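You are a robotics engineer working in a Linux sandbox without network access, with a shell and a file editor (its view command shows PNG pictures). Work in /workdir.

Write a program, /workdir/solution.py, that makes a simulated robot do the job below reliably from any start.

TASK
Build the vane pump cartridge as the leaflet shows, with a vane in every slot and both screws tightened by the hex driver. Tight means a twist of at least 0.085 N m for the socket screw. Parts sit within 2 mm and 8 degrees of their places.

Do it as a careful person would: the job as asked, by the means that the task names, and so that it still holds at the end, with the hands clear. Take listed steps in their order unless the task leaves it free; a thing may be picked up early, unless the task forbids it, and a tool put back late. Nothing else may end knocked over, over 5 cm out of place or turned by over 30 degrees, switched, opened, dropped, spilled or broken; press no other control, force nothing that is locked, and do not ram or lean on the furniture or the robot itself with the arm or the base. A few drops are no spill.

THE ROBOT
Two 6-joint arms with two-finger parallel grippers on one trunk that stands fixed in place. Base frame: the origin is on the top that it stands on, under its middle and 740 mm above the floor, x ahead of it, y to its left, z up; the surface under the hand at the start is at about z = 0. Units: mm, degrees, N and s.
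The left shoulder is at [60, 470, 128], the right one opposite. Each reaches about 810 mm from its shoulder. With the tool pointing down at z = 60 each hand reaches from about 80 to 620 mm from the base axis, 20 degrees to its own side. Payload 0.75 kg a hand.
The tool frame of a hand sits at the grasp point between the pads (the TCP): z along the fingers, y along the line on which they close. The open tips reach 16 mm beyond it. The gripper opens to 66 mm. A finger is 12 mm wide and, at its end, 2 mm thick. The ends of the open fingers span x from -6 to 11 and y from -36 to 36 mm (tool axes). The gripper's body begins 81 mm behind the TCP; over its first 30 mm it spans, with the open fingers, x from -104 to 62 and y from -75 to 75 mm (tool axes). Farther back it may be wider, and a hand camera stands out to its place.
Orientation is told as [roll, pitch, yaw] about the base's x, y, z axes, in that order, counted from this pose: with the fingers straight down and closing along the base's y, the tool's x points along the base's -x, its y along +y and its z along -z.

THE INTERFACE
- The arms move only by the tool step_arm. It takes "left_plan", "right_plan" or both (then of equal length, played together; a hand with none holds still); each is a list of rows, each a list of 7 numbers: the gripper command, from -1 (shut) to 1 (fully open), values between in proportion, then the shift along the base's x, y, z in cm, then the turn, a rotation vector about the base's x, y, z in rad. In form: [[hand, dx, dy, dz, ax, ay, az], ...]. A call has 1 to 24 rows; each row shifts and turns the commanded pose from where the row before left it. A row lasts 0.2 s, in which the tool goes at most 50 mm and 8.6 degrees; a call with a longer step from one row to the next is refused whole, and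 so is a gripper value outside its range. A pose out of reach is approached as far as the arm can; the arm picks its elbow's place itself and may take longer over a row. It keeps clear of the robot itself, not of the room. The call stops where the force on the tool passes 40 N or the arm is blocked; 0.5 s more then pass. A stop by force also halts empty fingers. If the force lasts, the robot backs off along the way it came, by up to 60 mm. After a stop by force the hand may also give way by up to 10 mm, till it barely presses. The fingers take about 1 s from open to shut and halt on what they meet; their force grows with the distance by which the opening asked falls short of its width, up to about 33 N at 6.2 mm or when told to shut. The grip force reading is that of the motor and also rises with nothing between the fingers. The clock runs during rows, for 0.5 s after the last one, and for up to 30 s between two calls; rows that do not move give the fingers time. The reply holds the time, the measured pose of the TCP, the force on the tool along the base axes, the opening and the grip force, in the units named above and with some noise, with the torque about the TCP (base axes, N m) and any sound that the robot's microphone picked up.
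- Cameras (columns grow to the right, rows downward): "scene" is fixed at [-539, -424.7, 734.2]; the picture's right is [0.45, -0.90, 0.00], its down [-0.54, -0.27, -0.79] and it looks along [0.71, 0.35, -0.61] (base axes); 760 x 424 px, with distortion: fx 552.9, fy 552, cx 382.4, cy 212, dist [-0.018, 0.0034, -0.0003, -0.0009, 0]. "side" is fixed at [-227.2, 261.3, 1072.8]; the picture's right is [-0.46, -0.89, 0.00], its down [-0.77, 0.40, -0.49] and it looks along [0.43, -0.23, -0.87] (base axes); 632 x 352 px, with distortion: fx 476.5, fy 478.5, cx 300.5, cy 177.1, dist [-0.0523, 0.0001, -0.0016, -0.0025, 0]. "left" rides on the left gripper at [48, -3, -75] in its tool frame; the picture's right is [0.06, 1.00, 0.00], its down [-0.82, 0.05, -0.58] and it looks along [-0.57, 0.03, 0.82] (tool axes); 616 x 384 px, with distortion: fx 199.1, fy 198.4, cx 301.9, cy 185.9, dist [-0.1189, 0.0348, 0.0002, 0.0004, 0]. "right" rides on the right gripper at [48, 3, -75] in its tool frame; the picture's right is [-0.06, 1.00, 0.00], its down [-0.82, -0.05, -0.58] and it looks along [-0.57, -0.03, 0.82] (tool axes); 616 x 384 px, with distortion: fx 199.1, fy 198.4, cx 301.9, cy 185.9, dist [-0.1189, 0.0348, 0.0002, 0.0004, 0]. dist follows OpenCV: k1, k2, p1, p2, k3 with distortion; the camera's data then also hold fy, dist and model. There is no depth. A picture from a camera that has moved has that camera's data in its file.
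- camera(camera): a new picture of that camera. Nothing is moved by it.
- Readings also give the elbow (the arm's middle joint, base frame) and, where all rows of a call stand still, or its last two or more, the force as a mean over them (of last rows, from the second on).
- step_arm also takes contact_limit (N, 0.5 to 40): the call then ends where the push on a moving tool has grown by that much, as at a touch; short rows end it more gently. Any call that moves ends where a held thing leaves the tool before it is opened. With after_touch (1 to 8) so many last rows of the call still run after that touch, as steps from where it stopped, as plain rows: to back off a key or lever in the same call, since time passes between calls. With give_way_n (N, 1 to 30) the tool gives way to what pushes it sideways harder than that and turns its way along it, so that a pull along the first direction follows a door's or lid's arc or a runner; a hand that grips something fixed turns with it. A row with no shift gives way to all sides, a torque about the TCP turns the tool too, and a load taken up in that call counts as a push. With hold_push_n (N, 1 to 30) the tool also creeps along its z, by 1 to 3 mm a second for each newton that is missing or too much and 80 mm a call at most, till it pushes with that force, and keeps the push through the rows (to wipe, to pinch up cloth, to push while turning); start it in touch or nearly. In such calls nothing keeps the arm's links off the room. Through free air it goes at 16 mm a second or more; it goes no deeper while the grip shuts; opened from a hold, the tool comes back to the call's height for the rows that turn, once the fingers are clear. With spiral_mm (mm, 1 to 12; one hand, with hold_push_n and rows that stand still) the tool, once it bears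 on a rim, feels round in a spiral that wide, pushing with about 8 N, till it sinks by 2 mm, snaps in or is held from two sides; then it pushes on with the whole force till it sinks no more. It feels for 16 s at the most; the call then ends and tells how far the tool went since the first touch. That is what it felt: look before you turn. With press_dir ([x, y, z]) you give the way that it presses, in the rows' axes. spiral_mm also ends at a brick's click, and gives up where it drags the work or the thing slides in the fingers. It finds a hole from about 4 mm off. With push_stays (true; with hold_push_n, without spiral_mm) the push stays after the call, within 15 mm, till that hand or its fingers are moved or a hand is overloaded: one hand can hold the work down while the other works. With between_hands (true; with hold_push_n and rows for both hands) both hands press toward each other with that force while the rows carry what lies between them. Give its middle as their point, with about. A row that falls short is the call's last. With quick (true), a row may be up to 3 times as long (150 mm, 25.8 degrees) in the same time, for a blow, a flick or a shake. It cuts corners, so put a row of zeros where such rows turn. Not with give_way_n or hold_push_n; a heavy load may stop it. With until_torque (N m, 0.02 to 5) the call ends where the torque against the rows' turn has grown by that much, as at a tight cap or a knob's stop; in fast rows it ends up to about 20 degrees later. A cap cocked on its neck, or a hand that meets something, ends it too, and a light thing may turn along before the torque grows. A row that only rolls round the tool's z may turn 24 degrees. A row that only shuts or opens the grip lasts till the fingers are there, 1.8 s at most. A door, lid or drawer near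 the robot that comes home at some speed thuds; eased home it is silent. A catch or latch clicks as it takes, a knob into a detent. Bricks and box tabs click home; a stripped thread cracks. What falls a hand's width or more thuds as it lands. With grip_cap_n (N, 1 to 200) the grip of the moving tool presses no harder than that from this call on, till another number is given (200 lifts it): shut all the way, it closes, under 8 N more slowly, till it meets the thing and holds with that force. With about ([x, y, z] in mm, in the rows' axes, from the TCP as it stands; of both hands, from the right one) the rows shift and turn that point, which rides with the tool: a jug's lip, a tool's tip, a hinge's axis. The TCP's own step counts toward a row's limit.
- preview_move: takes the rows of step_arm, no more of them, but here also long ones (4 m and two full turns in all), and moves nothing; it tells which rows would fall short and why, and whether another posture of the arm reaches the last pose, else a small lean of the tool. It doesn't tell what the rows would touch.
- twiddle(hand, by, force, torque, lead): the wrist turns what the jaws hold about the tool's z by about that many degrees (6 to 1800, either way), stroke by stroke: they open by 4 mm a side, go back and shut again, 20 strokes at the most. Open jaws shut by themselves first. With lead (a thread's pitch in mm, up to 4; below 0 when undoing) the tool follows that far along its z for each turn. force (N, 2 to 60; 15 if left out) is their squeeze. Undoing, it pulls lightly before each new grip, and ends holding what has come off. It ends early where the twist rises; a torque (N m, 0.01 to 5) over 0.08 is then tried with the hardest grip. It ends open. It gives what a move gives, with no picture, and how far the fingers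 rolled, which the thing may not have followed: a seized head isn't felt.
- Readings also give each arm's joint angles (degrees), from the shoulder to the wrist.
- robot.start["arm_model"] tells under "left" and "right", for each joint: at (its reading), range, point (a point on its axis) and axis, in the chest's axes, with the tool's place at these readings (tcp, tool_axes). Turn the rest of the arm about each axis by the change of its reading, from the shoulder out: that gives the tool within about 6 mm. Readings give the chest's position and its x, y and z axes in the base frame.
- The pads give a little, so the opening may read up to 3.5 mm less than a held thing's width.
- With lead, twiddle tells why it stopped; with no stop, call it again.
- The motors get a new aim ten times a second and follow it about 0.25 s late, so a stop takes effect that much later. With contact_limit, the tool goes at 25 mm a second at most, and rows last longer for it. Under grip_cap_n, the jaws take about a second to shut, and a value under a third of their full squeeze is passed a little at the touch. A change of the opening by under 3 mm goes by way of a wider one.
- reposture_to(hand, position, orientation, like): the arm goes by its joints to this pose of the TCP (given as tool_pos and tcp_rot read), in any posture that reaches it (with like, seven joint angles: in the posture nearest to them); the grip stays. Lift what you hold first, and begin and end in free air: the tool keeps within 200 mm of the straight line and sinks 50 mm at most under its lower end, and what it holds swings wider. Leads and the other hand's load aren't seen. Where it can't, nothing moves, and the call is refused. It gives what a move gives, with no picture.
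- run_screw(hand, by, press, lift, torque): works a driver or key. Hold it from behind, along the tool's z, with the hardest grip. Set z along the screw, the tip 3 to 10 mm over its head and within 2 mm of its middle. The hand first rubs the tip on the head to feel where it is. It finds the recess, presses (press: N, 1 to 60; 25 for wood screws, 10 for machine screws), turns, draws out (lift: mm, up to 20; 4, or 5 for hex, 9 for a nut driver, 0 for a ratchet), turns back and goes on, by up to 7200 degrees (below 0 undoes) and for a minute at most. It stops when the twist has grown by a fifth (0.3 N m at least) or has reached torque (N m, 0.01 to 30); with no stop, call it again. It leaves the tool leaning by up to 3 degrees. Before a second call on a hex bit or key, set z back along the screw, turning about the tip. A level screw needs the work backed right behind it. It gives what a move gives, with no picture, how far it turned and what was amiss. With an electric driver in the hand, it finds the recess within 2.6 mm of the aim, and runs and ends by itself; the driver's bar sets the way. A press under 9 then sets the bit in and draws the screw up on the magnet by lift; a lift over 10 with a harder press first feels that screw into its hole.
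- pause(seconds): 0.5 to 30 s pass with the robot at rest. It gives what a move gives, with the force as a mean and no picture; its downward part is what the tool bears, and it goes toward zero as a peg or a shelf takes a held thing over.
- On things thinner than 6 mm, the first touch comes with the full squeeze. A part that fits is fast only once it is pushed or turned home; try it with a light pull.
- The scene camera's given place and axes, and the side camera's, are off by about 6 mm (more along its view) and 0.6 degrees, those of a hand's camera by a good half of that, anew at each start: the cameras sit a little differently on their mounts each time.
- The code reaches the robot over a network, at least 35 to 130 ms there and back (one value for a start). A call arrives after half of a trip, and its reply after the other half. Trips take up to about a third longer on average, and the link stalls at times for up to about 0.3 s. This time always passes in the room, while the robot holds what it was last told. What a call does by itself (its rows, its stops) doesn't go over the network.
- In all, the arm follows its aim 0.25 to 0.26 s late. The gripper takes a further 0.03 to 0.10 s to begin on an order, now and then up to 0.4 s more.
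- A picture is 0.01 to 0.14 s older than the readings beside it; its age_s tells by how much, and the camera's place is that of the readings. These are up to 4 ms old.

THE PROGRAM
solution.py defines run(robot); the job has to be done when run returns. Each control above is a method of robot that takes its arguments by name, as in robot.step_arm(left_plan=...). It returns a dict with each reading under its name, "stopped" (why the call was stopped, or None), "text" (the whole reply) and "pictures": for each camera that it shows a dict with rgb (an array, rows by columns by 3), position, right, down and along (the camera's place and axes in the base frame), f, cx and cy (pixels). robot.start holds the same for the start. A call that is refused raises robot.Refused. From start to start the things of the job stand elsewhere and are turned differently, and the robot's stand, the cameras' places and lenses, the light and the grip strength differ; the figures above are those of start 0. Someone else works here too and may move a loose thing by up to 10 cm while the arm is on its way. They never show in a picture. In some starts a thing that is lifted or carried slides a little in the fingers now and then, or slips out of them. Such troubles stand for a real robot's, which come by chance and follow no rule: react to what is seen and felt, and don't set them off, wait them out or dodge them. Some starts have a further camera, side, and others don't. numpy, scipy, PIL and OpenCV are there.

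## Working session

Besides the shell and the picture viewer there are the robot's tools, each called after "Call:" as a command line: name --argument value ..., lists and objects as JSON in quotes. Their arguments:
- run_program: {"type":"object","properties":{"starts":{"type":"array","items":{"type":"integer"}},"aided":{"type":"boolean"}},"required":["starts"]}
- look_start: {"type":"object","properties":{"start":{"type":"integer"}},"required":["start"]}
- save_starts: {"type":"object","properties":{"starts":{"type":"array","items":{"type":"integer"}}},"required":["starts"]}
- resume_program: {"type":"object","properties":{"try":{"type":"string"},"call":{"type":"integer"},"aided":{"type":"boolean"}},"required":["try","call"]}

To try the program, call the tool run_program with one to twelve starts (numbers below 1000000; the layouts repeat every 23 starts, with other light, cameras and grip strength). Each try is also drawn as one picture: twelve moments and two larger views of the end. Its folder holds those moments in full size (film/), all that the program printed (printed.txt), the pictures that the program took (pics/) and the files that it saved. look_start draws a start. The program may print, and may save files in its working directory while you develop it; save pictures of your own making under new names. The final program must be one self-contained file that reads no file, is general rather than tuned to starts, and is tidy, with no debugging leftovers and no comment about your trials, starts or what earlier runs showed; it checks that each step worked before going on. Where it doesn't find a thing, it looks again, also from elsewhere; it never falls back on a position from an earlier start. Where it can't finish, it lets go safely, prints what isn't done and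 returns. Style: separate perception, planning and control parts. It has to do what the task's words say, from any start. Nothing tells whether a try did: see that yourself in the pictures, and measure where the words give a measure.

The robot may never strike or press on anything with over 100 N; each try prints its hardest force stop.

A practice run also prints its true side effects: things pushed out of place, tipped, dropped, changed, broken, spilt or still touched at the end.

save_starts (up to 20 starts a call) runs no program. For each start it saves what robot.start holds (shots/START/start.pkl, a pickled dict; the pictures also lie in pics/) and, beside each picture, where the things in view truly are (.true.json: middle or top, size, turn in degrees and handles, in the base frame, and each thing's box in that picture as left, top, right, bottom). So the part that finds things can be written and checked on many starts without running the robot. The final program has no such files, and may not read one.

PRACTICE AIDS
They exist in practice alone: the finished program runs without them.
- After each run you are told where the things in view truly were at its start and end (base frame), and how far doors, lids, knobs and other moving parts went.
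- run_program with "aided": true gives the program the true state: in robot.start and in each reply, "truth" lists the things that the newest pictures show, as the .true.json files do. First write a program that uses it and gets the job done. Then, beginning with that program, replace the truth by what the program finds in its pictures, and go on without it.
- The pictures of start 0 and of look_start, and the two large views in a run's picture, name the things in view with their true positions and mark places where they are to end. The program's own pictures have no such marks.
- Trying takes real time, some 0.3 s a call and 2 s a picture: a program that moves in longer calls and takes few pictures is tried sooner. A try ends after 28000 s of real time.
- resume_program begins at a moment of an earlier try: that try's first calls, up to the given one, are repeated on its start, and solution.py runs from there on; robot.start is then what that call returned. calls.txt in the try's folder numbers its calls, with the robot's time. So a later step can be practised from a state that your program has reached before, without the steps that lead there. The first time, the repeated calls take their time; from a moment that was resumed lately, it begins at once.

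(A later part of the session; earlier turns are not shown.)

```bash
cd /workdir && cat src/d_w_held.py src/d_x_bench.py src/f_control.py src/z_dev.py
```

```text
# ============================================================================
# PERCEPTION: THE THING IN THE HAND
# Its pose is given in the tool frame.
# ============================================================================

DISC_SIZES = {"port plate": DISC_RADIUS, "cam ring": DISC_RADIUS, "rotor": ROTOR_RADIUS, "top plate": DISC_RADIUS}
DRIVER_CAP = Shape([arc(8.7, DRIVER_LENGTH, span=(start, start + 360)) for start in (0, 6)])


def in_tool_axes(tool, spread):
    """The covariance of a pose that is unsure by the spread along and about the tool's axes."""
    axes = np.kron(np.eye(2), tool[:3, :3])
    return axes @ np.diag(spread) ** 2 @ axes.T


def held_disc(picture, name, pose):
    """A disc is sought where it was, then wherever it can have slid or tipped to in the fingers."""
    tool, shape, pads = picture.stance.tool, SHAPES[name], frame((TIP_X, 0, TIP_Z - 5))
    covariance = np.diag([1.5, 1.5, 1.5, 1.5, 1.5, 2.5]) ** 2
    fit = locate(picture, shape, tool @ pose, covariance, DISC_SIZES[name])
    if fit.share < FINE_SHARE:
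        guesses = [tool @ pads @ frame((0, 0, slide), (0, tip, 0)) @ inv(pads) @ pose
                   for slide in (-4, 0, 4, 8) for tip in symmetric_range(28, 7)]
        fit = better(fit, [refine(picture, shape, guess, 2 * covariance, guess) for guess in guesses])
    say('  held', name, fit.hits, fit.shown, step_between(pose, inv(tool) @ fit.pose))  # dev
    return inv(tool) @ fit.pose if fit.share > GOOD_SHARE else None


def rod_end(picture, line):
    """The pixel at which a thin rod ends, on a line of pixels that runs up along it."""
    def strip(pixels, across, along):
        return np.mean([cv2.remap(picture.smooth, np.float32(pixels + shift)[None], None, cv2.INTER_CUBIC)[0]
                        for shift in itertools.product(across, along)], 0)

    def contrast(pixels, along):
        middle = strip(pixels, (-1, 0, 1), along)
        return np.minimum(*(norm(middle - strip(pixels, [side], along), axis=1) for side in (-5, 5)))

    ending = np.max([contrast(line + (aside, 0), (1.5, 2.5, 3.5, 4.5))
                     - 3 * contrast(line + (aside, 0), (-1.5, -2.5, -3.5)) for aside in (-1.5, 0, 1.5)], 0)
    end = line[ending.argmax()]
    shifts = symmetric_range(2.5, 0.1)[:, None] * (1, 0)
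    flanks = [norm(strip(end + shifts, [side + 1.5], range(2, 10))
                   - strip(end + shifts, [side - 1.5], range(2, 10)), axis=1) for side in (-3.2, 3.2)]
    line = line + shifts[np.prod(flanks, 0).argmax()]
    edge = norm(strip(line, (-1, 0, 1), [0.75]) - strip(line, (-1, 0, 1), [-0.75]), axis=1)
    return line[(edge * (abs(line[:, 1] - end[1]) < 2)).argmax()]


def point_at(picture, pixel, z):
    """The point of the tool frame at this z that shows at the pixel."""
    point = np.array([0, 0, z], float)
    for _ in range(4):
        near = picture.project(carried(picture.stance.tool, point + np.array([(0, 0, 0), (1, 0, 0), (0, 1, 0)])))
        point[:2] += np.linalg.solve((near[1:] - near[0]).T, pixel - near[0])
    return point


def rod_pose(pose, foot, toward):
    """A rod's pose moved to a new foot and leant toward a point, without spinning it."""
    lean = np.cross(pose[:3, 2], (toward - foot) / norm(toward - foot))
    return nudged(pose, np.r_[foot - pose[:3, 3], np.degrees(lean)])


def held_driver(picture, pose):
    """The bit's end gives the driver's lean, and the handle's cap how far it has slid."""
    tool, length, rim = picture.stance.tool, pose[2, 3], np.array([BIT_RADIUS - 0.2, 0, 0])
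    line = symmetric_range(13, 0.1)[:, None] * (1, 0, 0) + rim + (0, 0, length)
    end = rod_end(picture, picture.project(carried(tool, line)))
    poses = [tool @ rod_pose(pose, point_at(picture, end, length + slide) - rim, np.array([0, 0, TIP_Z / 2]))
             for slide in symmetric_range(14, 0.5)]
    start = max(poses, key=lambda guess: picture.match(DRIVER_CAP, guess, (0, 0, 0), slack=5)[0])
    fit = refine(picture, DRIVER_CAP, start, in_tool_axes(tool, [0.02, 0.02, 2, 0.5, 0.2, 0.1]), start, (4, 3, 2, 1.5))
    fitted = inv(tool) @ fit.pose
    tip = point_at(picture, end, fitted[2, 3]) - rim
    say('  held driver', fit.hits, fit.shown, tip)  # dev
    return rod_pose(pose, tip, carried(fitted, (0, 0, DRIVER_LENGTH))) if fit.share > 0.6 else None


def hide_held(picture, name, pose):
    pose, before = picture.stance.tool @ pose, picture.free.copy()
    for piece in BODIES[name]:
        picture.hide_solid(carried(pose, piece))
    if name == "cam ring":
        for z in (0, RING_HEIGHT):
            bore = picture.project(carried(pose, arc(BORE_RADIUS - 1.5, z, oval=BORE_OVAL)[:, :3]))
            before &= cv2.fillPoly(np.zeros_like(before), [np.int32(bore + 0.5)], 1)
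        picture.free |= before


# ============================================================================
# PERCEPTION: THE STATE OF THE BENCH
# ============================================================================

THINGS = ("screw block", "vane block", "port plate", "cam ring", "rotor", "top plate")
STOCKED_IN = {"pin": "screw block", "screw": "screw block", "hex driver": "screw block", "vane": "vane block"}
FAIR_MERIT = 0.45
PUSHED = np.diag([8.0, 8.0, 0, 0, 0, 8.0]) ** 2  # the covariance of a thing that has had a push
UNSEATED = (2.5, 0.8, 0.8)  # a thing that is this much higher or more tilted than it can be does not lie flat
HANDLE_PATCH = [(0, 0, z) for z in range(76, 122, 15)]
TELLTALES = {"pin": Shape(2 * SHAPES["pin"].edges, posts=SHAPES["pin"].posts),
             "screw": Shape(2 * SHAPES["screw"].edges), "rotor": ROTOR_BORE + ROTOR_SLOTS,
             "cam ring": RING_FACE, "top plate": TOP_FACE}


def shows_at(picture, kind, pose):
    """Tells whether a part is seen at this pose. A slot with no vane in it is dark."""
    if kind == "vane":
        def tone(y):
            return np.median(picture.colours(carried(pose, [(x, y, VANE_HEIGHT) for x in range(-3, 4)]))[:, 2])
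        return max(map(tone, (-0.5, 0, 0.5))) > 0.55 * min(map(tone, (-4, 4)))
    if kind == "hex driver":
        return np.median(picture.tint[picture.index(picture.project(carried(pose, HANDLE_PATCH)))]) > ORANGE[0]
    covariance = np.diag([0.8, 0.8, 1.0, 0.5, 0.5, 0.5]) ** 2
    return refine(picture, TELLTALES[kind], pose, covariance, pose, (4, 3, 2, 1.5)).share > 0.4


class Bench:
    """Where things stand, what is left in the blocks and what is built on the port plate."""

    def __init__(self):
        self.belief = Belief()
        self.places = {}
        self.homes = {}  # where each thing was last found by a search
        self.stock = {"pin": list(PIN_SOCKETS), "screw": list(SCREW_SOCKETS),
                      "vane": list(VANE_SOCKETS), "hex driver": [DRIVER_SOCKET]}
        self.built = {name: [] for name in ("pin", "rotor", "cam ring", "vane", "top plate", "screw")}
        self.spin = 0.0  # the rotor's turn on the port plate

    def looks(self, name):
        if name == "port plate":
            return self._cartridge_looks()
        if name in DISC_SIZES:
            patch = {"cam ring": (34, RING_HEIGHT), "rotor": (18, RING_HEIGHT), "top plate": (28, FLANGE_HEIGHT)}
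            return Looks(SHAPES[name], DISC_SIZES[name], 36 if name == "rotor" else 180,
                         [(patch_ring(*patch[name]), STEEL)])
        shape = sum((SHAPES[kind].at(socket) for kind, block in STOCKED_IN.items() if block == name
                     for socket in self.stock[kind]), SHAPES[name])
        length, width, height = TRAY_SIZE if name == "vane block" else BLOCK_SIZE
        patches = [(patch_rows(length, width / 2 - 7, height), BLUE)]
        if name == "screw block" and self.stock["hex driver"]:
            patches.append((carried(DRIVER_SOCKET, HANDLE_PATCH), ORANGE))
        return Looks(shape, length / 2, 180 if name == "vane block" else 360, patches)

    def _cartridge_looks(self):
        on_plate = upright(z=PORT_HEIGHT)
        if self.built["top plate"]:
            shape = (SHAPES["top plate"].at(upright(z=RING_TOP))
                     + Shape([arc(DISC_RADIUS, z, facing=1) for z in (0, PORT_HEIGHT)]))
            return Looks(shape, DISC_RADIUS, 180, [(patch_ring(28, STACK_TOP), STEEL)])
        shape, face, tint = SHAPES["port plate"], PORT_HEIGHT, BRASS
        if self.built["cam ring"]:
            shape, face, tint = (RING_FACE + disc_wall(RING_HEIGHT, 41.9)).at(on_plate), RING_TOP, STEEL
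        for seat in self.built["pin"]:
            shape += Shape(SHAPES["pin"].edges, posts=[(0, 0, PIN_RADIUS, face - seat[2, 3], PIN_LENGTH - 1)]).at(seat)
        if self.built["rotor"]:
            shape += ROTOR_BORE.at(on_plate)
        return Looks(shape, DISC_RADIUS, 180, [(patch_ring(29, face), tint)])

    def pose(self, name):
        """Where a thing most likely truly is."""
        pose = self.belief.expect(Sighting(None, self.places[name]))[0]
        return pose if self.has_fallen(name) else flattened(pose)

    def has_fallen(self, name):
        return name in self.places and self.places[name].fallen

    def expect(self, stance, name):
        return self.belief.expect(Sighting(stance, self.places[name]))

    def learn(self, stance, name, fit):
        """Takes in a fit; a thing that turns up far from its place gets a new one."""
        blank, fallen = Place(flattened(fit.pose), np.zeros(2)), self.has_fallen(name)
        pose = blank.pose @ inv(self.belief.expect(Sighting(stance, blank))[0]) @ fit.pose
        if fallen or name not in self.places or apart(self.places[name].pose, flattened(pose), 12, 5):
            self.places[name] = Place(pose if fallen else flattened(pose), fallen=fallen)
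        expected, covariance = self.expect(stance, name)
        surprise = step_between(expected, fit.pose)
        if (surprise ** 2 > 12 * np.diag(covariance))[[0, 1, 5]].any():
            self.places[name].loosen(norm(surprise[:2]), abs(surprise[5]))
        self.belief.learn(Sighting(stance, self.places[name]), fit)

    def track(self, picture, name):
        """The fit of a thing near where it is expected, or None."""
        looks = self.looks(name)
        expected, covariance = self.expect(picture.stance, name)
        fit = locate(picture, looks.shape, expected, 2 * covariance, looks.size)
        if fit.share < FINE_SHARE:
            fit = better(fit, [locate(picture, looks.shape, expected, covariance + PUSHED, looks.size)])
        if looks.size == DISC_RADIUS and not picture.stance.load:
            fit = better(fit, [rightly_turned(picture, looks, fit, covariance)], margin=1.02)
        say('  look', name, fit.hits, fit.shown, step_between(expected, fit.pose), np.sqrt(np.diag(covariance)))  # dev
        note(picture, [(looks.shape, fit.pose)], name)  # dev
        excess = abs(step_between(expected, fit.pose)) - 3 * np.sqrt(np.diag(covariance))
        if fit.share < FAIR_SHARE or fit.hits < 30 or ((excess[2:5] > UNSEATED).any() and not self.has_fallen(name)):
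            return None
        self.learn(picture.stance, name, fit)
        return fit

    def find(self, pictures, name):
        """Seeks a thing all over the pictures; tells whether it was found."""
        looks = self.looks(name)
        if self.has_fallen(name):
            merit, picture, fit = find_fallen(pictures[0], looks, self.pose(name)[:2, 3])
        else:
            taken = [self.pose(other)[:2, 3] for other in self.places if other != name]
            merit, picture, fit = find_standing(pictures, looks, taken)
        say('  find', name, round(merit, 2), fit and (fit.hits, fit.shown, fit.pose[:3, 3], fit.pose[:2, 2], round(yaw_of(fit.pose))))  # dev
        if fit and self.has_fallen(name): note(picture, [(looks.shape, fit.pose)], 'fallen')  # dev
        if merit < FAIR_MERIT:
            return False
        if name in self.places:
            turn = yaw_of(self.places[name].pose) - yaw_of(fit.pose)
            fit.pose = fit.pose @ upright(yaw=turn - wrapped(turn, looks.period))
        self.learn(picture.stance, name, fit)
        for other in pictures:
            if other is not picture and other.shows(fit.pose[:3, 3]) and norm((other.camera - fit.pose)[:2, 3]) < 260:
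                self.track(other, name)
        if not self.has_fallen(name):
            self.homes[name] = self.pose(name)
        return True

    def track_spin(self, picture, plate):
        """Follows the rotor's turn; tells whether its slots show where they should."""
        turn, fit = best_turn(picture, ROTOR_SLOTS, plate @ upright(z=PORT_HEIGHT, yaw=self.spin), 18)
        say('  spin', round(self.spin + turn, 1), fit.hits, fit.shown)  # dev
        if fit.share > GOOD_SHARE:
            self.spin += turn
        return fit.share > GOOD_SHARE


# ============================================================================
# CONTROL
# ============================================================================

FULL_OPENING = 66.0
MOST_ROWS = 24
ROLL_SENSE = {"left": -1, "right": 1}  # the left arm's joints read as in a mirror


def joint_lag(side, tool, heading):
    """By how much the joints trail their command, under gravity and by friction."""
    reach = norm((wrist_of(tool) - SHOULDERS[side])[:2]) / 100
    by_gravity = np.array([0, -0.3, -0.18, 0, 0.2, 0]) * (reach - 3)
    return by_gravity + heading * np.array([0, 0.18 * reach, 0.46, 0, 0.28, 0])


class Link:
    """The robot and its newest readings."""

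    def __init__(self, robot):
        self.robot, self.readings = robot, dict(robot.start)

    def call(self, control, **arguments):
        try:
            reply = getattr(self.robot, control)(**arguments)
        except self.robot.Refused as refusal:
            raise Setback(f"{control} was refused: {refusal}") from refusal
        self.readings.update(reply)
        return reply


@dataclass
class Held:
    """A thing in the fingers: its pose in the tool frame, the opening that it gave, and
    where it was taken from (its socket, or its pose on the bench)."""
    name: str
    pose: np.ndarray
    width: float
    origin: np.ndarray
    measured: bool = True  # whether the last try to see its pose worked

    @property
    def is_awry(self):
        """Tells whether a disc or the driver has slid or tipped so far that it should be taken anew."""
        tipped = np.degrees(np.arccos(min(1.0, -self.pose[2, 2])))
        tip_height = carried(inv(self.pose), (TIP_X, 0, TIP_Z))[2]
        if self.name == "hex driver":
            return tipped > 7 or not 68 < tip_height < 104
        return not self.measured or tipped > LEAN + 5 or not 1.5 < tip_height < HANDLING[self.name].height - 6.5


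class Arm:
    """One arm. aim is where it is meant to be, sent its command, tool what the readings give."""

    def __init__(self, link, side):
        self.link, self.side = link, side
        self.aim = self.sent = upright(*self.tool[:3, 3], bearing(self.tool[:, 1]) - 90) @ DOWN
        self.heading = np.zeros(6)  # which way each joint last went
        self.asked_opening = FULL_OPENING
        self.mount = CAMERA_MOUNTS[side]
        self.visit = 0
        self.held = None

    def reading(self, name):
        return self.link.readings[f"{self.side}_{name}"]

    @property
    def tool(self):
        turn = Rotation.from_euler("xyz", self.reading("tcp_rot"), degrees=True)
        return frame(self.reading("tool_pos"), turn.as_rotvec(degrees=True)) @ DOWN

    @property
    def opening(self):
        return float(self.reading("grip_width"))

    @property
    def body(self):
        """The hand and what it holds, as points in the tool frame."""
        if not self.held:
            return hand_points(max(self.opening, self.asked_opening))
        return np.vstack([hand_points(self.opening), carried(self.held.pose, np.vstack(BODIES[self.held.name]))])

    def stance(self, tool):
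        load = self.held.name if self.held and self.held.name in DISC_SIZES else None
        return Stance(self.side, tool, load, self.visit)

    def shoot(self):
        return self.link.call("camera", camera=self.side)["pictures"][self.side]

    def _send(self, steps, **options):
        """Plays one row for each step of the command; tells whether all of them ran."""
        grip = 2 * self.asked_opening / FULL_OPENING - 1
        rows = [np.r_[grip, step[:3] / 10, np.radians(step[3:])].tolist() for step in steps]
        reply = self.link.call("step_arm", **{f"{self.side}_plan": rows}, **options)
        cut_short = bool(reply["stopped"]) or any("out of reach" in key for key in reply)
        if cut_short:
            self.aim = self.sent = self.tool
        if self.held and self.opening < 0.45 * self.held.width:
            lost, self.held = self.held, None
            raise Dropped(lost.name, self.tool @ lost.pose)
        return not cut_short

    def _advance(self, aim):
        """The step of the command that leads the tool to the next aim, the joints' lag included."""
        change = joint_angles(self.side, aim) - joint_angles(self.side, self.aim)
        if norm(change) < 1e-6:
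            return np.zeros(6)
        self.heading = np.clip(self.heading + change / 0.25, -1, 1)
        lead = joint_jacobian(self.side, aim, aim[:3, 3]) @ joint_lag(self.side, aim, self.heading)
        step = step_between(self.sent, nudged(aim, lead))
        step *= min(1, 49 / (norm(step[:3]) + 1e-9), 8.5 / (norm(step[3:]) + 1e-9))
        self.aim, self.sent = aim, nudged(self.sent, step)
        return step

    def play(self, aims):
        aims = [aim for a, b in zip([self.aim] + aims, aims) for aim in eased(self.side, a, b)]
        return all(self._send([self._advance(aim) for aim in aims[first:first + MOST_ROWS]])
                   for first in range(0, len(aims), MOST_ROWS))

    def grip(self, opening):
        self.held, self.asked_opening = None, min(opening, FULL_OPENING)
        self.play([self.aim])

    def follow(self, corners):
        """Moves through the corners, slowing at each."""
        aims = [self.aim]
        for corner in corners:
            if norm(step_between(aims[-1], corner)) > 0.5:
                aims += glide(self.side, aims[-1], corner, 30) + [corner]
        self.visit += 1
        if not self.play(aims[1:]):
            raise Setback(f"the {self.side} arm was stopped on its way")

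    def rise(self, height, stride=10):
        """Shifts the aim straight up, or down."""
        return self.play(glide(self.side, self.aim, in_reach(self.side, raised(self.aim, height)), stride))

    def settle(self, goal, slack, tries=7):
        """Brings the fingertips, or the foot of what they hold, to the goal by the readings.

        Friction makes small corrections stick, so each one is a fresh descent from above.
        """
        foot = frame(self.held.pose[:3, 3] if self.held else (TIP_X, 0, TIP_Z))
        leaning = not self.held and goal[2, 2] > -0.98
        up, propped = -goal[:3, 2] if leaning else np.array([0, 0, 1]), 0
        for attempt in range(tries + 1):
            miss = step_between(self.tool @ foot, goal @ foot)
            allowed = slack * (1 + 0.1 * attempt)
            if norm(miss[:2]) < allowed and abs(miss[2]) < 1 + allowed and norm(miss[3:]) < 0.6 + allowed:
                say('   settled', attempt, miss)  # dev
                return True
            propped = (propped + 1) * (miss[2] < -3 - allowed)
            if attempt == tries or propped > 2:
                break
            gain = 1.0 if attempt == 0 else np.where(abs(miss) > 3, 0.9, 0.7)
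            aim = nudged(self.aim @ foot, gain * miss) @ inv(foot)
            top, *descent = (frame(height * up) @ aim for height in (20, 12, 6, 0, 0))
            if not self.play(glide(self.side, self.aim, in_reach(self.side, top), 30) + descent):
                self.rise(max(0.0, aim[2, 3] - self.aim[2, 3]) + 12)
                break
        say('   UNSETTLED', attempt, miss)  # dev
        return False

    def lower(self, depth, overdrive, stride=8):
        """Sinks by depth, or till the command has run ahead by overdrive; gives how far it sank."""
        start, sunk, pushed = self.tool[2, 3], 0.0, 0.0
        while sunk < depth - 1 and pushed - sunk < overdrive:
            step = max(2.0, min(stride, depth - sunk, overdrive + 2 - (pushed - sunk)))
            if not self.rise(-step, 3):
                break
            sunk, pushed = start - self.tool[2, 3], pushed + step
        say('   lowered', round(depth, 1), round(sunk, 1), round(pushed, 1), self.reading('contact_force'))  # dev
        return sunk

    def renew_command(self):
        """Gives the command afresh as a whole pose, since the sum of many rows drifts."""
        orientation = Rotation.from_matrix((self.sent @ DOWN)[:3, :3]).as_euler("xyz", degrees=True)
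        self.link.call("reposture_to", hand=self.side, position=self.sent[:3, 3].tolist(),
                       orientation=orientation.tolist(), like=list(self.reading("joint angles")))

    def push(self, force, rows=5):
        """Creeps along the tool's z into touch and presses. The command must be renewed afterward."""
        self._send([np.zeros(6)] * rows, hold_push_n=force)

    def roll(self, angle, **options):
        """Rolls the wrist alone; gives by how many degrees it trails, which grows with the twist."""
        count = int(abs(angle) / 15) + 1
        step = np.r_[0, 0, 0, self.sent[:3, 2] * angle / count]
        self.aim, self.sent = self.aim @ upright(yaw=angle), self.sent @ upright(yaw=angle)
        if not self._send([step] * count, **options):
            raise Setback(f"the {self.side} wrist was stopped")
        return joint_angles(self.side, self.sent)[5] - ROLL_SENSE[self.side] * self.reading("joint angles")[-1]

    def draw_back(self, height):
        """Rises after a push, by the readings, and renews the command there."""
        goal = self.tool[2, 3] + height
        for _ in range(4):
            if self.tool[2, 3] < goal - 4:
                self.rise(goal - self.tool[2, 3] + 4, 8)
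        surplus = self.aim[2, 3] - self.tool[2, 3]
        self.aim, self.sent = raised(self.aim, -surplus), raised(self.sent, -surplus)
        self.renew_command()


import pickle, base64, traceback, zlib, time, io
np.set_printoptions(suppress=True, precision=2, linewidth=250)
BIAS = {}; DOUBT = []; DROP = {}; LOG = []; NOTES = []; SAID = []
def say(*a):
    SAID.append('%4d ' % REC.n + ' '.join(map(str, a)))
class Rec:
    def __init__(s, r): s.r = r; s.start = r.start; s.Refused = r.Refused; s.n = 0; s.truth = []
    def __getattr__(s, name):
        def f(**k):
            r = getattr(s.r, name)(**k); s.n += 1
            q = {a: v for a, v in r.items() if a != 'text'}; s.truth = r.get('truth', [])
            q['pictures'] = {c: {a: v for a, v in d.items() if a != 'rgb'} for c, d in r.get('pictures', {}).items()}
            LOG.append((s.n, name, k, q))
            bad = {a: v for a, v in r.items() if v and not a.startswith(('left_', 'right_', 'chest', 'left joints', 'right joints', 'stopped ', 'stops so')) and a not in ('t', 'text', 'truth', 'pictures', 'taken')}
            if bad: say('   !!', bad)
            return r
        return f
def sabotage(job, arm, kind):
    if DROP.get(kind):
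        arm.follow([upright(*DROP[kind].pop(0)) @ arm.aim]); p = arm.tool @ arm.held.pose; arm.grip(min(66, arm.opening + 12)); raise Dropped(kind, p)
def screws(): return [(int(t['centre'][2]), int(t['yaw'])) for t in REC.truth if t['name'] in ('port plate', 'socket screw')]
def note(picture, items, tag=''):
    NOTES.append(dict(n=picture.n, tag=tag, stance=vars(picture.stance), camera=picture.camera, free=zlib.compress(np.packbits(picture.free).tobytes()), opening=picture.opening,
        held=getattr(picture, 'held', None), items=[(vars(s), p) for s, p in items]))
_pi = Picture.hide_fingers
def _hf(s, tool, opening): s.n = REC.n; s.opening = opening; _pi(s, tool, opening)
Picture.hide_fingers = _hf
class PK(pickle.Pickler):
    def persistent_id(s, o):
        if isinstance(o, Rec): return 'robot'
        if isinstance(o, type) and globals().get(o.__name__) is o: return o.__name__
class UP(pickle.Unpickler):
    def persistent_load(s, i): return REC if i == 'robot' else globals()[i]
def dumps(o):
    b = io.BytesIO(); PK(b).dump(o); return b.getvalue()
def slim(job):
    for k in ('pictures', 'truth', 'text'): job.link.readings.pop(k, None)
def run(robot):
    global REC
    REC = Rec(robot); first = 0; t0 = time.time(); c0 = time.process_time()
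    if STATE: job, first, REC.n = UP(io.BytesIO(zlib.decompress(base64.b64decode(STATE)))).load()
    else: job = Job(REC)
    if STATE: job.__dict__ = {**vars(Job(REC)), **vars(job)}; job.bench.__dict__ = {**vars(Bench()), **vars(job.bench)}
    if STATE:
        for o in job.bench.belief.sightings + list(job.bench.places.values()) + [q.place for q in job.bench.belief.sightings]: o.doubt = o.doubt[[0, -1]]
        if job.place_of_work is None and first > 2: job.place_of_work = job.bench.pose('port plate')
    try:
        i = words = 0; BEFORE(job)
        for i, (words, f) in enumerate(job.steps()):
            if i < first: continue
            if i >= LAST: break
            say('== step', i, words, 't', job.link.readings['t'])
            job.persist(f)
            slim(job); open('state%02d.bin' % (i + 1), 'wb').write(zlib.compress(dumps((job, i + 1, REC.n))))
        say('== end t', job.link.readings['t']); print('done', REC.n, job.link.readings['t'])
        EXTRA(job)
    except Exception as e: say(traceback.format_exc()); print('FAILED', i, words, REC.n, repr(e))
    print('real %d cpu %d' % (time.time() - t0, time.process_time() - c0))
    open('said.txt', 'w').write('\n'.join(SAID) + '\n')
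    pickle.dump((LOG, NOTES), open('log.pkl', 'wb'))
def EXTRA(job): pass
def BEFORE(job): pass
```

```bash
cd /workdir && cat src/e_plan.py src/e_z_handling.py
```

```text
# ============================================================================
# PLANNING: REACH AND ROOM
# Obstacles are upright cylinders (x, y, radius, foot, top).
# ============================================================================

HAND_BODY = np.vstack([box_points((-34, 34), (-75, 75), (-115, -81), 18),
                       box_points((-104, -34), (-25, 25), (-150, -100), 18),
                       box_points((36, 64), (-16, 16), (-100, -66), 18),
                       box_points((-40, 40), (-40, 40), (-240, -130), 30)])
STAND = np.array([(0, 0, 52, 0, 45), (0, 0, 42, 45, 95)]
                 + [(-0.4 * (z - 70), 0, 26, z, z + 30) for z in range(95, 520, 30)]
                 + [(*shoulder[:2], *size) for shoulder in SHOULDERS.values()
                    for size in ((100, 0, 140), (88, 140, 190))])
NO_WAY = 1000.0  # the cost of a pose that is out of reach


def hand_points(opening):
    fingers = [(x, sign * (opening / 2 + out), TIP_Z - up)
               for up in (0, 6, 12, 20, 30, 42, 56, 70, 84) for sign in (-1, 1)
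               for x in (-1.5 - 0.3 * up, TIP_X, 8.2 + 0.2 * up) for out in (0, 2 + 0.45 * up)]
    return np.vstack([HAND_BODY, fingers])


def clearance(points, obstacles):
    """The least distance between any of the points and any of the obstacles."""
    x, y, radius, foot, top = np.transpose(obstacles)[:, :, None]
    beside = np.hypot(points[:, 0] - x, points[:, 1] - y) - radius
    return float(np.maximum(beside, np.maximum(points[:, 2] - top, foot - points[:, 2])).min())


def stretch(side, tool):
    """The distance from shoulder to wrist, as a share of the longest possible."""
    return norm(wrist_of(tool) - SHOULDERS[side]) / (UPPER_ARM + FOREARM)


def joint_room(side, tool):
    angles = joint_angles(side, tool)
    return float(np.minimum(angles - JOINT_LOW, JOINT_HIGH - angles).min())


def swing(side, start, end):
    """The turn about the vertical between two tool poses, the way that the wrist can roll."""
    change = joint_angles(side, end) - joint_angles(side, start)
    by_joints = change[0] - change[5]
    return by_joints + wrapped(bearing(end[:, 1]) - bearing(start[:, 1]) - by_joints)


def glide(side, start, end, stride, turn_stride=7.5):
    """Even steps from one tool pose to the other, without the first."""
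    yaw = swing(side, start, end)
    step = step_between(start, turned(end, -yaw))
    count = int(max(norm(step[:3]) / stride, (abs(yaw) + norm(step[3:])) / turn_stride)) + 1
    return [turned(nudged(start, step * share), yaw * share) for share in np.arange(1, count + 1) / count]


def eased(side, start, end):
    """A step, cut finer where the arm is nearly straight and its elbow would have to hurry."""
    near, far = sorted(stretch(side, tool) for tool in (start, end))
    count = int((far - near) * (UPPER_ARM + FOREARM) / max(6.0, 75 * (1 - far ** 2))) + 1
    return [nudged(start, step_between(start, end) * part / count) for part in range(1, count)] + [end]


def bulk(bench, name, worked_on):
    """A thing as obstacles in its own frame; of the thing worked on, only what stands out."""
    def posts(sockets, radius, length):
        return [(*socket[:2, 3], radius, 0, socket[2, 3] + length) for socket in sockets]

    if name == "screw block":
        driver = posts(bench.stock["hex driver"], HANDLE_RADIUS + 1, DRIVER_LENGTH)
        return driver if worked_on else (
            driver + [(x, 0, 24, 0, BLOCK_SIZE[2]) for x in range(-85, 86, 34)]
            + posts([DRIVER_SOCKET], COLLAR_RADIUS, COLLAR_TOP)
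            + posts(bench.stock["pin"] + bench.stock["screw"], HEAD_RADIUS, SCREW_LENGTH))
    pins = posts(bench.built["pin"], PIN_RADIUS, PIN_LENGTH - 1)
    if worked_on:
        return pins if name == "port plate" else []
    if name == "vane block":
        return posts(VANE_SOCKETS, 18, VANE_HEIGHT)
    if name == "port plate":
        layers = {"rotor": (ROTOR_RADIUS, 0, RING_TOP), "cam ring": (DISC_RADIUS, 0, RING_TOP),
                  "top plate": (DISC_RADIUS, 0, RING_TOP + HUB_TOP)}
        return (pins + [(0, 0, DISC_RADIUS, 0, PORT_HEIGHT), (0, 0, SHAFT_RADIUS, 0, SHAFT_TOP)]
                + [(0, 0, *layer) for kind, layer in layers.items() if bench.built[kind]])
    return [(0, 0, DISC_SIZES[name], 0, HUB_TOP + DISC_SIZES[name] * norm(bench.pose(name)[:2, 2]))]


def in_reach(side, tool, most=0.985):
    """The pose, drawn toward the shoulder as far as need be."""
    inward = polar(3, bearing(SHOULDERS[side] - tool[:3, 3]))
    for _ in range(100):
        if stretch(side, tool) > most:
            tool = upright(*inward) @ tool
    return tool


class Planner:
    """Judges poses and finds ways among the things on the bench.

    Beyond the span of the things along x, room is left for a leaflet that leans away.
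    """

    def __init__(self, bench, *worked_on):
        poses = {name: bench.pose(name) for name in bench.places}
        obstacles = [drum for name, pose in poses.items()
                     for drum in Shape(drums=bulk(bench, name, name in worked_on)).at(pose).drums]
        along_x = [0, 260] + [pose[0, 3] for pose in poses.values()] + [drum[0] for drum in obstacles]
        self.obstacles = np.vstack([STAND, np.reshape(obstacles, (-1, 5))])
        self.span = (min(along_x) - 60, max(along_x) + 60)

    def room(self, tool, body):
        points = carried(tool, body)
        lean = 0.45 * points[:, 2] + 1000 * (points[:, 2] > 285)
        to_ends = np.minimum(points[:, 0] - self.span[0], self.span[1] - points[:, 0]) + lean
        return min(clearance(points, self.obstacles), float(to_ends.min()))

    def cost(self, side, tool, body):
        """How awkward it is to work at a pose and to rise from it; 100 or more is not to be tried."""
        above = raised(tool, 45)
        if stretch(side, above) > 0.985 or min(joint_room(side, tool), joint_room(side, above)) < 8:
            return NO_WAY
        room = min(self.room(tool, body), self.room(above, body))
        body_room = min(self.room(tool, HAND_BODY), self.room(above, HAND_BODY))
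        return (100 * (room < 1) + max(0.0, 8 - room) + 0.04 * max(0.0, 32 - body_room) ** 2
                + 200 * max(0.0, stretch(side, tool) - 0.88) + 0.005 * abs(joint_angles(side, tool)[5]))

    def tightness(self, side, tool, body, loaded=False):
        """Zero for a pose that is easy to look from. A loaded arm stalls if it is nearly straight."""
        if stretch(side, raised(tool, 20)) > 0.975 or joint_room(side, tool) < 4 or self.room(tool, body) < 10:
            return 1.0
        return loaded * max(0.0, stretch(side, tool) - 0.9)

    def way(self, side, start, end, body):
        """Poses to pass: up, across (round an obstacle if need be), and down at the end."""
        low = max(start[2, 3], end[2, 3])
        across = np.r_[polar(1, bearing(end[:, 3] - start[:, 3]) + 90), 0]
        options = sorted(itertools.product((0, 15, 30, 45, 60, 90, 120, 160), (0, 60, -60, 130, -130)),
                         key=lambda option: option[0] + 0.3 * abs(option[1]))
        best_room, best = -np.inf, None
        for rise, detour in options:
            first, last = (raised(pose, low + rise - pose[2, 3]) for pose in (start, end))
            straight = [first] + glide(side, first, last, 25)
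            middle = [frame(detour * across) @ straight[len(straight) // 2]] if detour else []
            corners = [in_reach(side, pose) for pose in (first, *middle, last)]
            passed = [pose for a, b in zip(corners, corners[1:]) for pose in glide(side, a, b, 25, 15)]
            room = min(self.room(pose, body) for pose in corners[:1] + passed)
            if room > best_room + 2:
                best_room, best = room, corners + [end]
            if room >= 20:
                break
        return best


# ============================================================================
# PLANNING: GRIPS, SEATS AND THE PLACE OF WORK
# ============================================================================

ALL_ROUND = range(0, 360, 30)
LEAN = 15.0  # a leaning hand reaches things that stand close to its shoulder


def grip_poses(tip_height, yaws, x=0.0, lean=0.0):
    """Poses of the tool, pointing down, with the middle of its fingertips at (x, 0, tip_height)."""
    return [upright(x, 0, tip_height, yaw) @ DOWN @ frame(turn=(0, lean, 0)) @ frame((-TIP_X, 0, -TIP_Z))
            for yaw in yaws]


def bore_radius(angle):
    return BORE_RADIUS + BORE_OVAL * np.cos(np.radians(2 * angle))


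def wall_grips(angles, lean=0.0):
    return [upright(yaw=angle) @ grip for angle in angles
            for grip in grip_poses(5 + lean / 10, (90, 270), (DISC_RADIUS + bore_radius(angle)) / 2, lean)]


@dataclass
class Handling:
    """How a part is taken and fitted."""
    grips: list  # poses of the tool in the part's frame
    spare_grips: list
    widths: tuple  # the range in which the opening reads with the part in the fingers
    opening: float  # of the fingers as they come down round the part and as they let go
    height: float
    drawn: float  # how deep it stands in its block
    mouth: float  # how high above its seat it first meets the cartridge
    plunge: float  # how far it is led on from there
    overdrive: float  # how far the command may run ahead of the tool on that way


HANDLING = {
    "port plate": Handling(grip_poses(17, ALL_ROUND), grip_poses(18, ALL_ROUND, lean=LEAN),
                           (12, 18), 34, SHAFT_TOP, drawn=0, mouth=0, plunge=0, overdrive=9),
    "pin": Handling(grip_poses(26, ALL_ROUND), [],
                    (5, 9), 22, PIN_LENGTH, drawn=14, mouth=10, plunge=10, overdrive=6),
    "rotor": Handling(grip_poses(8, SLOT_ANGLES + 18), grip_poses(8, SLOT_ANGLES + 18, lean=LEAN),
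                      (42, 49), 60, RING_HEIGHT, drawn=0, mouth=18, plunge=18, overdrive=8),
    "cam ring": Handling(wall_grips((45, 225)), wall_grips((0, 90, 135, 180, 270, 315)) + wall_grips((45, 225), LEAN),
                         (12, 21), 30, RING_HEIGHT, drawn=0, mouth=30, plunge=13, overdrive=6),
    "vane": Handling(grip_poses(12, (0, 180)), [],
                     (0.8, 4), 14, VANE_HEIGHT, drawn=6, mouth=20, plunge=10, overdrive=4),
    "top plate": Handling(grip_poses(13, ALL_ROUND), grip_poses(14, ALL_ROUND, lean=LEAN),
                          (32, 39), 52, HUB_TOP, drawn=0, mouth=10, plunge=10, overdrive=7),
    "screw": Handling(grip_poses(33, range(0, 360, 15)), [],
                      (7, 11), 22, SCREW_LENGTH, drawn=14, mouth=30, plunge=29, overdrive=5),
    "hex driver": Handling([grip @ frame((TIP_X, 0, 0)) for grip in grip_poses(84, range(15, 360, 30))], [],
                           (19, 26), 44, DRIVER_LENGTH, drawn=30, mouth=0, plunge=0, overdrive=4),
}
REACH_WITH_DRIVER, REACH_WITH_PART = 515.0, 535.0  # from a shoulder, along the bench
DRIVER_ASIDE = 22.0  # the bit shows against the bare bench this far out from a screw


def nearest_side(pose):
    return min(SHOULDERS, key=lambda side: norm(SHOULDERS[side] - pose[:3, 3]))


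def seats(bench, kind, number):
    """The poses, all as good as each other, in which a part may end."""
    if kind == "pin":
        return [upright(*PIN_HOLES[number], SOCKET_FLOOR, yaw) for yaw in range(0, 360, 20)]
    if kind == "screw":
        return [upright(*SCREW_HOLES[number], PORT_HEIGHT, yaw) for yaw in range(0, 360, 20)]
    if kind == "vane":
        slot = bench.spin + SLOT_ANGLES[number]
        radius = min(18.9, 6.2 + bore_radius(slot) / 2)
        return [upright(yaw=slot) @ upright(radius, 0, PORT_HEIGHT, yaw) for yaw in (0, 180)]
    if kind == "rotor":
        return [upright(z=PORT_HEIGHT, yaw=bench.spin + yaw) for yaw in SLOT_ANGLES]
    return [upright(z=PORT_HEIGHT if kind == "cam ring" else RING_TOP, yaw=yaw) for yaw in (0, 180)]


def view_cost(tool):
    """Favours a tool pose, in the work's frame, that has the camera over the work's middle."""
    return norm(carried(tool, (40, 0, 0))[:2]) / 25


def work_spot(bench):
    """Where the port plate is best built on: clear of the rest, and in easy reach of its arms.

    On a new spot it is turned to have both screws equally far from the arm that tightens them.
    """
    plate = bench.pose("port plate")
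    spots = np.vstack([plate[:2, 3], list(itertools.product(range(125, 251, 5), range(-160, 161, 5)))])
    cost = 0.03 * norm(spots - plate[:2, 3], axis=1)
    cost[1:] += 8
    for name in set(THINGS) - {"port plate"}:
        pose = bench.pose(name)
        cost += np.maximum(0, norm(spots - SHOULDERS[nearest_side(pose)][:2], axis=1) - REACH_WITH_PART)
        x, y, radius, _, top = np.transpose(Shape(drums=bulk(bench, name, False)).at(pose).drums)[:, :, None]
        gaps = np.hypot(spots[:, 0] - x, spots[:, 1] - y) - radius - DISC_RADIUS
        cost += 1000 * (gaps.min(0) < 8) + 3 * np.maximum(0, 22 - gaps.min(0))
        cost += 0.5 * (np.maximum(0, 90 - gaps) * (top > 100)).max(0)
    shoulder = SHOULDERS[nearest_side(bench.pose("screw block"))][:2]
    reach = norm(spots - shoulder, axis=1) + 15
    beside = polar(norm(SCREW_HOLES[0]) + DRIVER_ASIDE, yaw_of(plate) + bearing(SCREW_HOLES[0]))
    reach[0] = max(norm(spots[0] + sign * beside - shoulder) for sign in (-1, 1))
    best = (cost + np.maximum(0, reach - REACH_WITH_DRIVER)).argmin()
    return upright(*spots[best], 0, bearing(spots[best] - shoulder) + 90 - bearing(SCREW_HOLES[0])) if best else plate


def shifted(tool, back, aside):
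    """The tool pose moved level: back, away from its camera, and aside, along its y."""
    return upright(*polar(back, bearing(tool[:, 1]) - 90) + polar(aside, bearing(tool[:, 1]))) @ tool


def inspection_views(bench, tool):
    """Tool poses, in the port plate's frame, that show the whole cartridge between the fingers."""
    yaw = bearing((inv(bench.pose("port plate")) @ tool)[:, 1]) - 90
    above = grip_poses(RING_TOP + HUB_TOP + 18, [yaw])[0]
    return [shifted(above, back, aside) for back, aside in ((10, 0), (20, 30), (20, -30))]


def side_views(held):
    """Shifts (back, aside) of a hand that let its camera see past the disc that it holds."""
    if abs(held[1, 3]) < 10:
        return [(30, 70), (30, -70), (5, 70), (5, -70), (55, 45), (55, -45), (60, 0)]
    way = np.sign(held[1, 3])
    return [(30, 70 * way), (55, 45 * way), (5, 70 * way), (60, 0), (30, -70 * way)]


def press_points(kind):
    """Where a fingertip presses a part home."""
    radius = {"rotor": 17, "cam ring": 34, "top plate": 13}.get(kind, 0)
    return [upright(*polar(radius, angle), HANDLING[kind].height) for angle in ((0, 180, 90, 270) if radius else [0])]


def taking_cost(planner, side, kind, pose):
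    """How awkward it is to take a part that stands at this pose."""
    handling = HANDLING[kind]
    return min(planner.cost(side, pose @ grip, hand_points(handling.opening)) for grip in handling.grips)


def tray_spot(bench, urge):
    """The nearest free place for the vane block at which all of its vanes are easy to take.

    urge counts against its present place.
    """
    pose, planner = bench.pose("vane block"), Planner(bench, "vane block")
    side, (length, width, height) = nearest_side(pose), TRAY_SIZE
    outline = box_points((-length / 2, length / 2), (-width / 2, width / 2), (0, height), 12)
    least_room = min(8.0, planner.room(pose, outline))
    low, high = min(pose[0, 3], 60), max(pose[0, 3], 230)

    def cost(shift):
        spot = upright(*shift) @ pose
        room = min(planner.room(upright(*share * shift) @ pose, outline) for share in (0.3, 0.6, 1))
        if room < least_room or not low <= spot[0, 3] <= high:
            return np.inf
        worst = max(taking_cost(planner, side, "vane", spot @ socket) for socket in bench.stock["vane"])
        return worst + (6 + 0.4 * norm(shift) if shift.any() else urge)

    shifts = [np.zeros(2)] + [polar(way, angle) for way in range(20, 101, 10) for angle in range(0, 360, 20)]
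    return upright(*min(shifts, key=cost)) @ pose


def survey_pose(side, x, y, height=300):
    """The tool with its camera at a point, looking down and toward the middle of the bench."""
    tool = upright(yaw=-90 * np.sign(SHOULDERS[side][1])) @ DOWN @ frame(turn=(0, 7, 0))
    return in_reach(side, frame((x, y, height) - (tool @ CAMERA_MOUNTS[side])[:3, 3]) @ tool, 0.95)


def survey_poses(side, second_round=False):
    views = (((60, 300), (110, 90), (210, 130), (280, 300)) if second_round
             else ((220, 380), (130, 270), (130, 160), (150, 50)))
    return [survey_pose(side, x, y * np.sign(SHOULDERS[side][1])) for x, y in views]


def search_poses(side, pose, fallen):
    """Views of the place where a thing was: close ones if it fell there, wide ones if it is gone."""
    outward = polar(1, bearing(SHOULDERS[side] - pose[:3, 3]))
    if fallen:
        return [survey_pose(side, *pose[:2, 3] + way * outward, height)
                for way, height in ((30, 200), (70, 220), (30, 260), (60, 300))]
    return sorted(survey_poses(side) + survey_poses(side, True),
                  key=lambda view: norm((view - pose)[:2, 3] - 90 * outward))


def rest_pose(side):
    return upright(250, 0.93 * SHOULDERS[side][1], 220) @ DOWN
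```

```bash
cd /workdir && cat src/c_vision.py | sed -n 1,243p
```

```text
# ============================================================================
# PERCEPTION: PICTURES AND FITS
# ============================================================================

CAMERA_MOUNTS = {
    "left": np.array([[0.0598, -0.8166, -0.5741, 48.40], [0.9982, 0.0488, 0.0346, -2.94],
                      [-0.0003, -0.5751, 0.8181, -75.02], [0, 0, 0, 1]]),
    "right": np.array([[-0.0598, -0.8168, -0.5739, 47.82], [0.9982, -0.0490, -0.0342, 2.82],
                       [-0.0002, -0.5749, 0.8182, -74.29], [0, 0, 0, 1]]),
}
MOUNT_SPREAD = np.array([3.0, 3.0, 4.0, 0.3, 0.3, 0.3])
DIRECTIONS = 8  # edges are sorted into this many directions
EDGE_NOISE = 0.6  # px
FINE_SHARE, GOOD_SHARE, FAIR_SHARE = 0.65, 0.55, 0.47  # of a fitted shape's samples that lie on edges


def finger_corners(opening, sign):
    """A finger's outline in the tool frame: down its back, across its tip, up its pad."""
    y = opening / 2
    back, rear = np.array([8.19, y + 2.1, TIP_Z]), np.array([-1.45, y - 0.08, TIP_Z])
    corners = [back + 30 * np.array([0.203, 0.418, -1]), back, (8.19, y - 0.02, TIP_Z),
               rear, rear + 30 * np.array([-0.365, 0.10, -1])]
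    return np.array(corners) * (1, sign, 1)


def finger_shape(opening):
    edges = []
    for sign in (-1, 1):
        corners = finger_corners(opening, sign)
        for a, b in (corners[:2], corners[2:4], corners[3:]):
            inset = 2 * (b - a) / norm(b - a)
            edges.append(segment(a + inset, b - inset, step=norm(b - a) / 14))
    return Shape(edges)


class Picture:
    """A picture of a hand's camera, with the camera's pose and the pixels that the hand hides."""

    def __init__(self, data, camera, stance=None):
        self.data, self.camera, self.stance = data, camera, stance
        self.rgb = np.asarray(data["rgb"], np.float32)
        self.smooth = cv2.GaussianBlur(self.rgb, (0, 0), 0.6)
        self.free = np.zeros(self.rgb.shape[:2], np.uint8)
        self.free[3:-3, 3:-3] = 1

    def project(self, points):
        local = carried(inv(self.camera), points)
        depth = np.maximum(local[..., 2], 1.0)
        x, y = np.clip(local[..., 0] / depth, -3, 3), np.clip(local[..., 1] / depth, -3, 3)
        k1, k2, p1, p2, k3 = self.data.get("dist", np.zeros(5))
        r2 = x * x + y * y
        gain = 1 + r2 * (k1 + r2 * (k2 + r2 * k3))
        u = x * gain + 2 * p1 * x * y + p2 * (r2 + 2 * x * x)
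        v = y * gain + 2 * p2 * x * y + p1 * (r2 + 2 * y * y)
        return np.stack([self.data["f"] * u + self.data["cx"],
                         self.data.get("fy", self.data["f"]) * v + self.data["cy"]], -1)

    def index(self, pixels):
        rows, columns = self.free.shape
        return (np.clip(pixels[..., 1] + 0.5, 0, rows - 1).astype(int),
                np.clip(pixels[..., 0] + 0.5, 0, columns - 1).astype(int))

    def shows(self, points):
        return self.free[self.index(self.project(points))] > 0

    def colours(self, points):
        return self.smooth[self.index(self.project(points))]

    def hide(self, outline):
        outline = np.round(outline).astype(np.int32)
        cv2.fillPoly(self.free, [outline], 0)
        cv2.polylines(self.free, [outline], True, 0, 5)

    def hide_fingers(self, tool, opening):
        rows, columns = self.free.shape
        for sign, border in ((-1, 0), (1, columns)):
            pixels = self.project(carried(tool, finger_corners(opening, sign)))
            pad = pixels[4] + 8 * (pixels[4] - pixels[3])
            self.hide(np.vstack([(border, pixels[0, 1] - 8), pixels, pad, (border, 2 * rows)]))
        self.free[int(0.86 * rows):] = 0

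    def hide_solid(self, points):
        self.hide(cv2.convexHull(self.project(points).astype(np.float32))[:, 0])

    @cached_property
    def tint(self):
        """How much redder than the bench each pixel is, as a log ratio of red to blue."""
        redness = np.log((self.smooth[..., 0] + 6) / (self.smooth[..., 2] + 6))
        return redness - np.median(redness[(self.free > 0) & (redness > -0.2)])

    @cached_property
    def edge_distance(self):
        """For each direction, how far each pixel lies from an edge that runs that way."""
        tone = cv2.GaussianBlur(16 * np.sqrt(self.rgb + 8), (0, 0), 0.9)
        dx, dy = cv2.Sobel(tone, -1, 1, 0), cv2.Sobel(tone, -1, 0, 1)
        channel = np.hypot(dx, dy).argmax(2)[..., None]
        dx, dy = (np.take_along_axis(d, channel, 2)[..., 0] for d in (dx, dy))
        floor = max(10.0, 2.0 * float(np.median(np.hypot(dx, dy))))
        on_edge = cv2.Canny(np.int16(dx), np.int16(dy), floor, 2 * floor, L2gradient=True) > 0
        running = np.arctan2(dx, -dy) * DIRECTIONS / np.pi
        return np.array([cv2.distanceTransform(
            np.uint8(~(on_edge & (abs(wrapped(running - k, DIRECTIONS)) < 1))), cv2.DIST_L2, 3)
            for k in range(DIRECTIONS)])

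    def samples(self, shape, pose):
        """The shape's visible samples, as points and tangents in the outer frame."""
        samples = shape.seen_from((inv(pose) @ self.camera)[:3, 3])
        return carried(pose, samples[:, :3]), samples[:, 3:] @ pose[:3, :3].T

    def trace(self, points, tangents):
        pixels = self.project(points)
        along = self.project(points + 0.1 * tangents) - pixels
        return pixels, along / (norm(along, axis=-1, keepdims=True) + 1e-9)

    def match(self, shape, pose, shifts, slack, most=160):
        """How well the shape's edges lie on the picture's (0 to 1), for each shift of the pose."""
        points, tangents = self.samples(shape, pose)
        chosen = np.linspace(0, len(points) - 1, min(most, len(points))).astype(int)
        points, (_, along) = points[chosen], self.trace(points[chosen], tangents[chosen])
        running = np.round(np.arctan2(along[:, 1], along[:, 0]) * DIRECTIONS / np.pi).astype(int)
        where = self.index(self.project(np.float32(points + np.reshape(shifts, (-1, 1, 3)))))
        near = np.maximum(0, 1 - self.edge_distance[(running % DIRECTIONS, *where)] / slack)
        free = self.free[where]
        return (near * free).sum(1) / (free.sum(1) + 0.15 * len(points) + 1e-9)

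    def nearest_edges(self, pixels, along, reach):
        """For each sample, the way across it to the best edge within reach, and if there is one."""
        across = np.c_[-along[:, 1], along[:, 0]]
        ways = np.arange(-reach - 1, reach + 1.01, 0.25)
        profile = 0
        for aside in (-1, 0, 1):
            line = np.float32((pixels + aside * along)[:, None] + ways[:, None] * across[:, None])
            profile = profile + cv2.remap(self.smooth, line, None, cv2.INTER_CUBIC) / 3
        slope, ways = norm(profile[:, 4:] - profile[:, :-4], axis=2), ways[3:-3]
        before, middle, after = slope[:, :-2], slope[:, 1:-1], slope[:, 2:]
        peak = (middle > before) & (middle >= after) & (middle > 2.5 + 0.025 * profile[:, 3:-3].mean(2))
        merit = peak * np.sqrt(middle) * np.exp(-(ways / reach) ** 2)
        best = np.arange(len(pixels)), merit.argmax(1)
        bend = np.minimum((before - 2 * middle + after)[best], -1e-6)
        return ways[best[1]] + 0.125 * np.clip((before - after)[best] / bend, -1, 1), peak.any(1)


@dataclass
class Fit:
    """A fitted pose. step and weight are the picture's own estimate and its information."""
    pose: np.ndarray
    step: np.ndarray
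    weight: np.ndarray
    hits: int = 0
    shown: int = 0

    @property
    def share(self):
        return self.hits / (self.shown + 5)


def refine(picture, shape, prior, covariance, start, reaches=(6, 4, 3, 2, 1.5, 1.5)):
    """Draws the shape's edges onto the picture's, within what the prior allows."""
    fit = Fit(start, np.zeros(6), np.zeros((6, 6)))
    firmness = inv(covariance)
    for reach in reaches:
        points, tangents = picture.samples(shape, fit.pose)
        shown = picture.shows(points)
        if shown.sum() < 6:
            return Fit(start, np.zeros(6), np.zeros((6, 6)))
        points = points[shown]
        pixels, along = picture.trace(points, tangents[shown])
        way, found = picture.nearest_edges(pixels, along, reach)
        by_shift = ((picture.project(points + 0.1 * np.eye(3)[:, None]) - pixels)
                    * np.c_[-along[:, 1], along[:, 0]]).sum(2).T / 0.1
        slopes = np.c_[by_shift, np.radians(np.cross(points - fit.pose[:3, 3], by_shift))]
        to_prior, step = step_between(fit.pose, prior), np.zeros(6)
        for _ in range(4):
            trust = found / (1 + ((way - slopes @ step) / (0.4 * reach)) ** 2) ** 2
            weighted = slopes.T * trust / (EDGE_NOISE * reach / 1.5) ** 2
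            weight = weighted @ slopes
            step = np.linalg.solve(weight + firmness, weighted @ way + firmness @ to_prior)
        hits = found & (abs(way - slopes @ step) < 0.7)
        weight += 1e-4 * np.eye(6)
        own_step = np.linalg.solve(weight, weighted @ (way - slopes @ step))
        fit = Fit(nudged(fit.pose, step), own_step, weight, int(hits.sum()), len(points))
    return fit


def better(fit, rivals, margin=1.12):
    """The fit, unless one of its rivals is clearly better."""
    rival = max(rivals, key=lambda rival: rival.hits)
    return rival if rival.share > GOOD_SHARE and rival.hits > margin * fit.hits + 8 else fit


def locate(picture, shape, prior, covariance, size):
    """The best fit of a standing shape within about three deviations of the prior."""
    spread = 3 * np.sqrt(np.diag(covariance))
    pitch = 3 * norm(prior[:3, 3] - picture.camera[:3, 3]) / picture.data["f"]
    shifts = np.array(list(itertools.product(
        symmetric_range(min(spread[0], 36), pitch), symmetric_range(min(spread[1], 36), pitch), [0])))
    guesses = []
    for turn in symmetric_range(min(spread[5], 90), np.degrees(1.5 * pitch / size)):
        scores = picture.match(shape, prior @ upright(yaw=turn), shifts, slack=5)
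        guesses += [(scores[i], *shifts[i, :2], turn) for i in np.argsort(-scores)[:4]]
    starts = []
    for _, *guess in sorted(guesses, reverse=True):
        apart = (norm(np.subtract(guess, other) * (1, 1, np.radians(size))) for other in starts)
        if len(starts) < 5 and all(distance > 2.5 * pitch for distance in apart):
            starts.append(guess)
    fits = [refine(picture, shape, prior, covariance, upright(x, y) @ prior @ upright(yaw=turn))
            for x, y, turn in starts]
    fits.append(refine(picture, shape, prior, covariance, prior, (3, 2, 1.5, 1.5)))

    def merit(fit):
        strayed = step_between(prior, fit.pose)
        return fit.hits / (fit.shown + 40) - min(0.1, 0.005 * strayed @ np.linalg.solve(covariance, strayed))

    return max(fits, key=merit)


def best_turn(picture, shape, pose, half_range):
    """The turn about its own axis at which a shape fits best, and that fit."""
    turns = symmetric_range(half_range, 1.5)
    scores = [picture.match(shape, pose @ upright(yaw=turn), (0, 0, 0), slack=2.5)[0] for turn in turns]
    start = pose @ upright(yaw=turns[np.argmax(scores)])
    fit = refine(picture, shape, start, np.diag([0.2, 0.2, 0.2, 0.1, 0.1, 3]) ** 2, start, (2, 1.5, 1.5))
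    return yaw_of(inv(pose) @ fit.pose), fit


def fit_mount(side, shots):
    """Where the camera truly sits on the hand, from pictures of the fingers at known openings."""
    nominal = CAMERA_MOUNTS[side]
    lens = frame(nominal[:3, 3])
    prior, covariance = lens, np.diag(MOUNT_SPREAD ** 2)
    for data, opening in shots:
        picture, shape = Picture(data, nominal), finger_shape(opening).at(inv(lens))
        spread = 3.2 * np.sqrt(np.diag(covariance))
        shifts = np.array(list(itertools.product(*(symmetric_range(s, 0.8) for s in spread[:3]))))
        best = shifts[np.argsort(-picture.match(shape, prior, shifts, slack=3))[:40:8]]
        fit = max((refine(picture, shape, prior, covariance, frame(shift) @ prior, (3, 2, 1.5, 1, 1))
                   for shift in best), key=lambda fit: fit.hits)
        if fit.share < 0.6:
            return None
        prior, covariance = fit.pose, inv(inv(covariance) + fit.weight)
    return lens @ inv(prior) @ nominal
```

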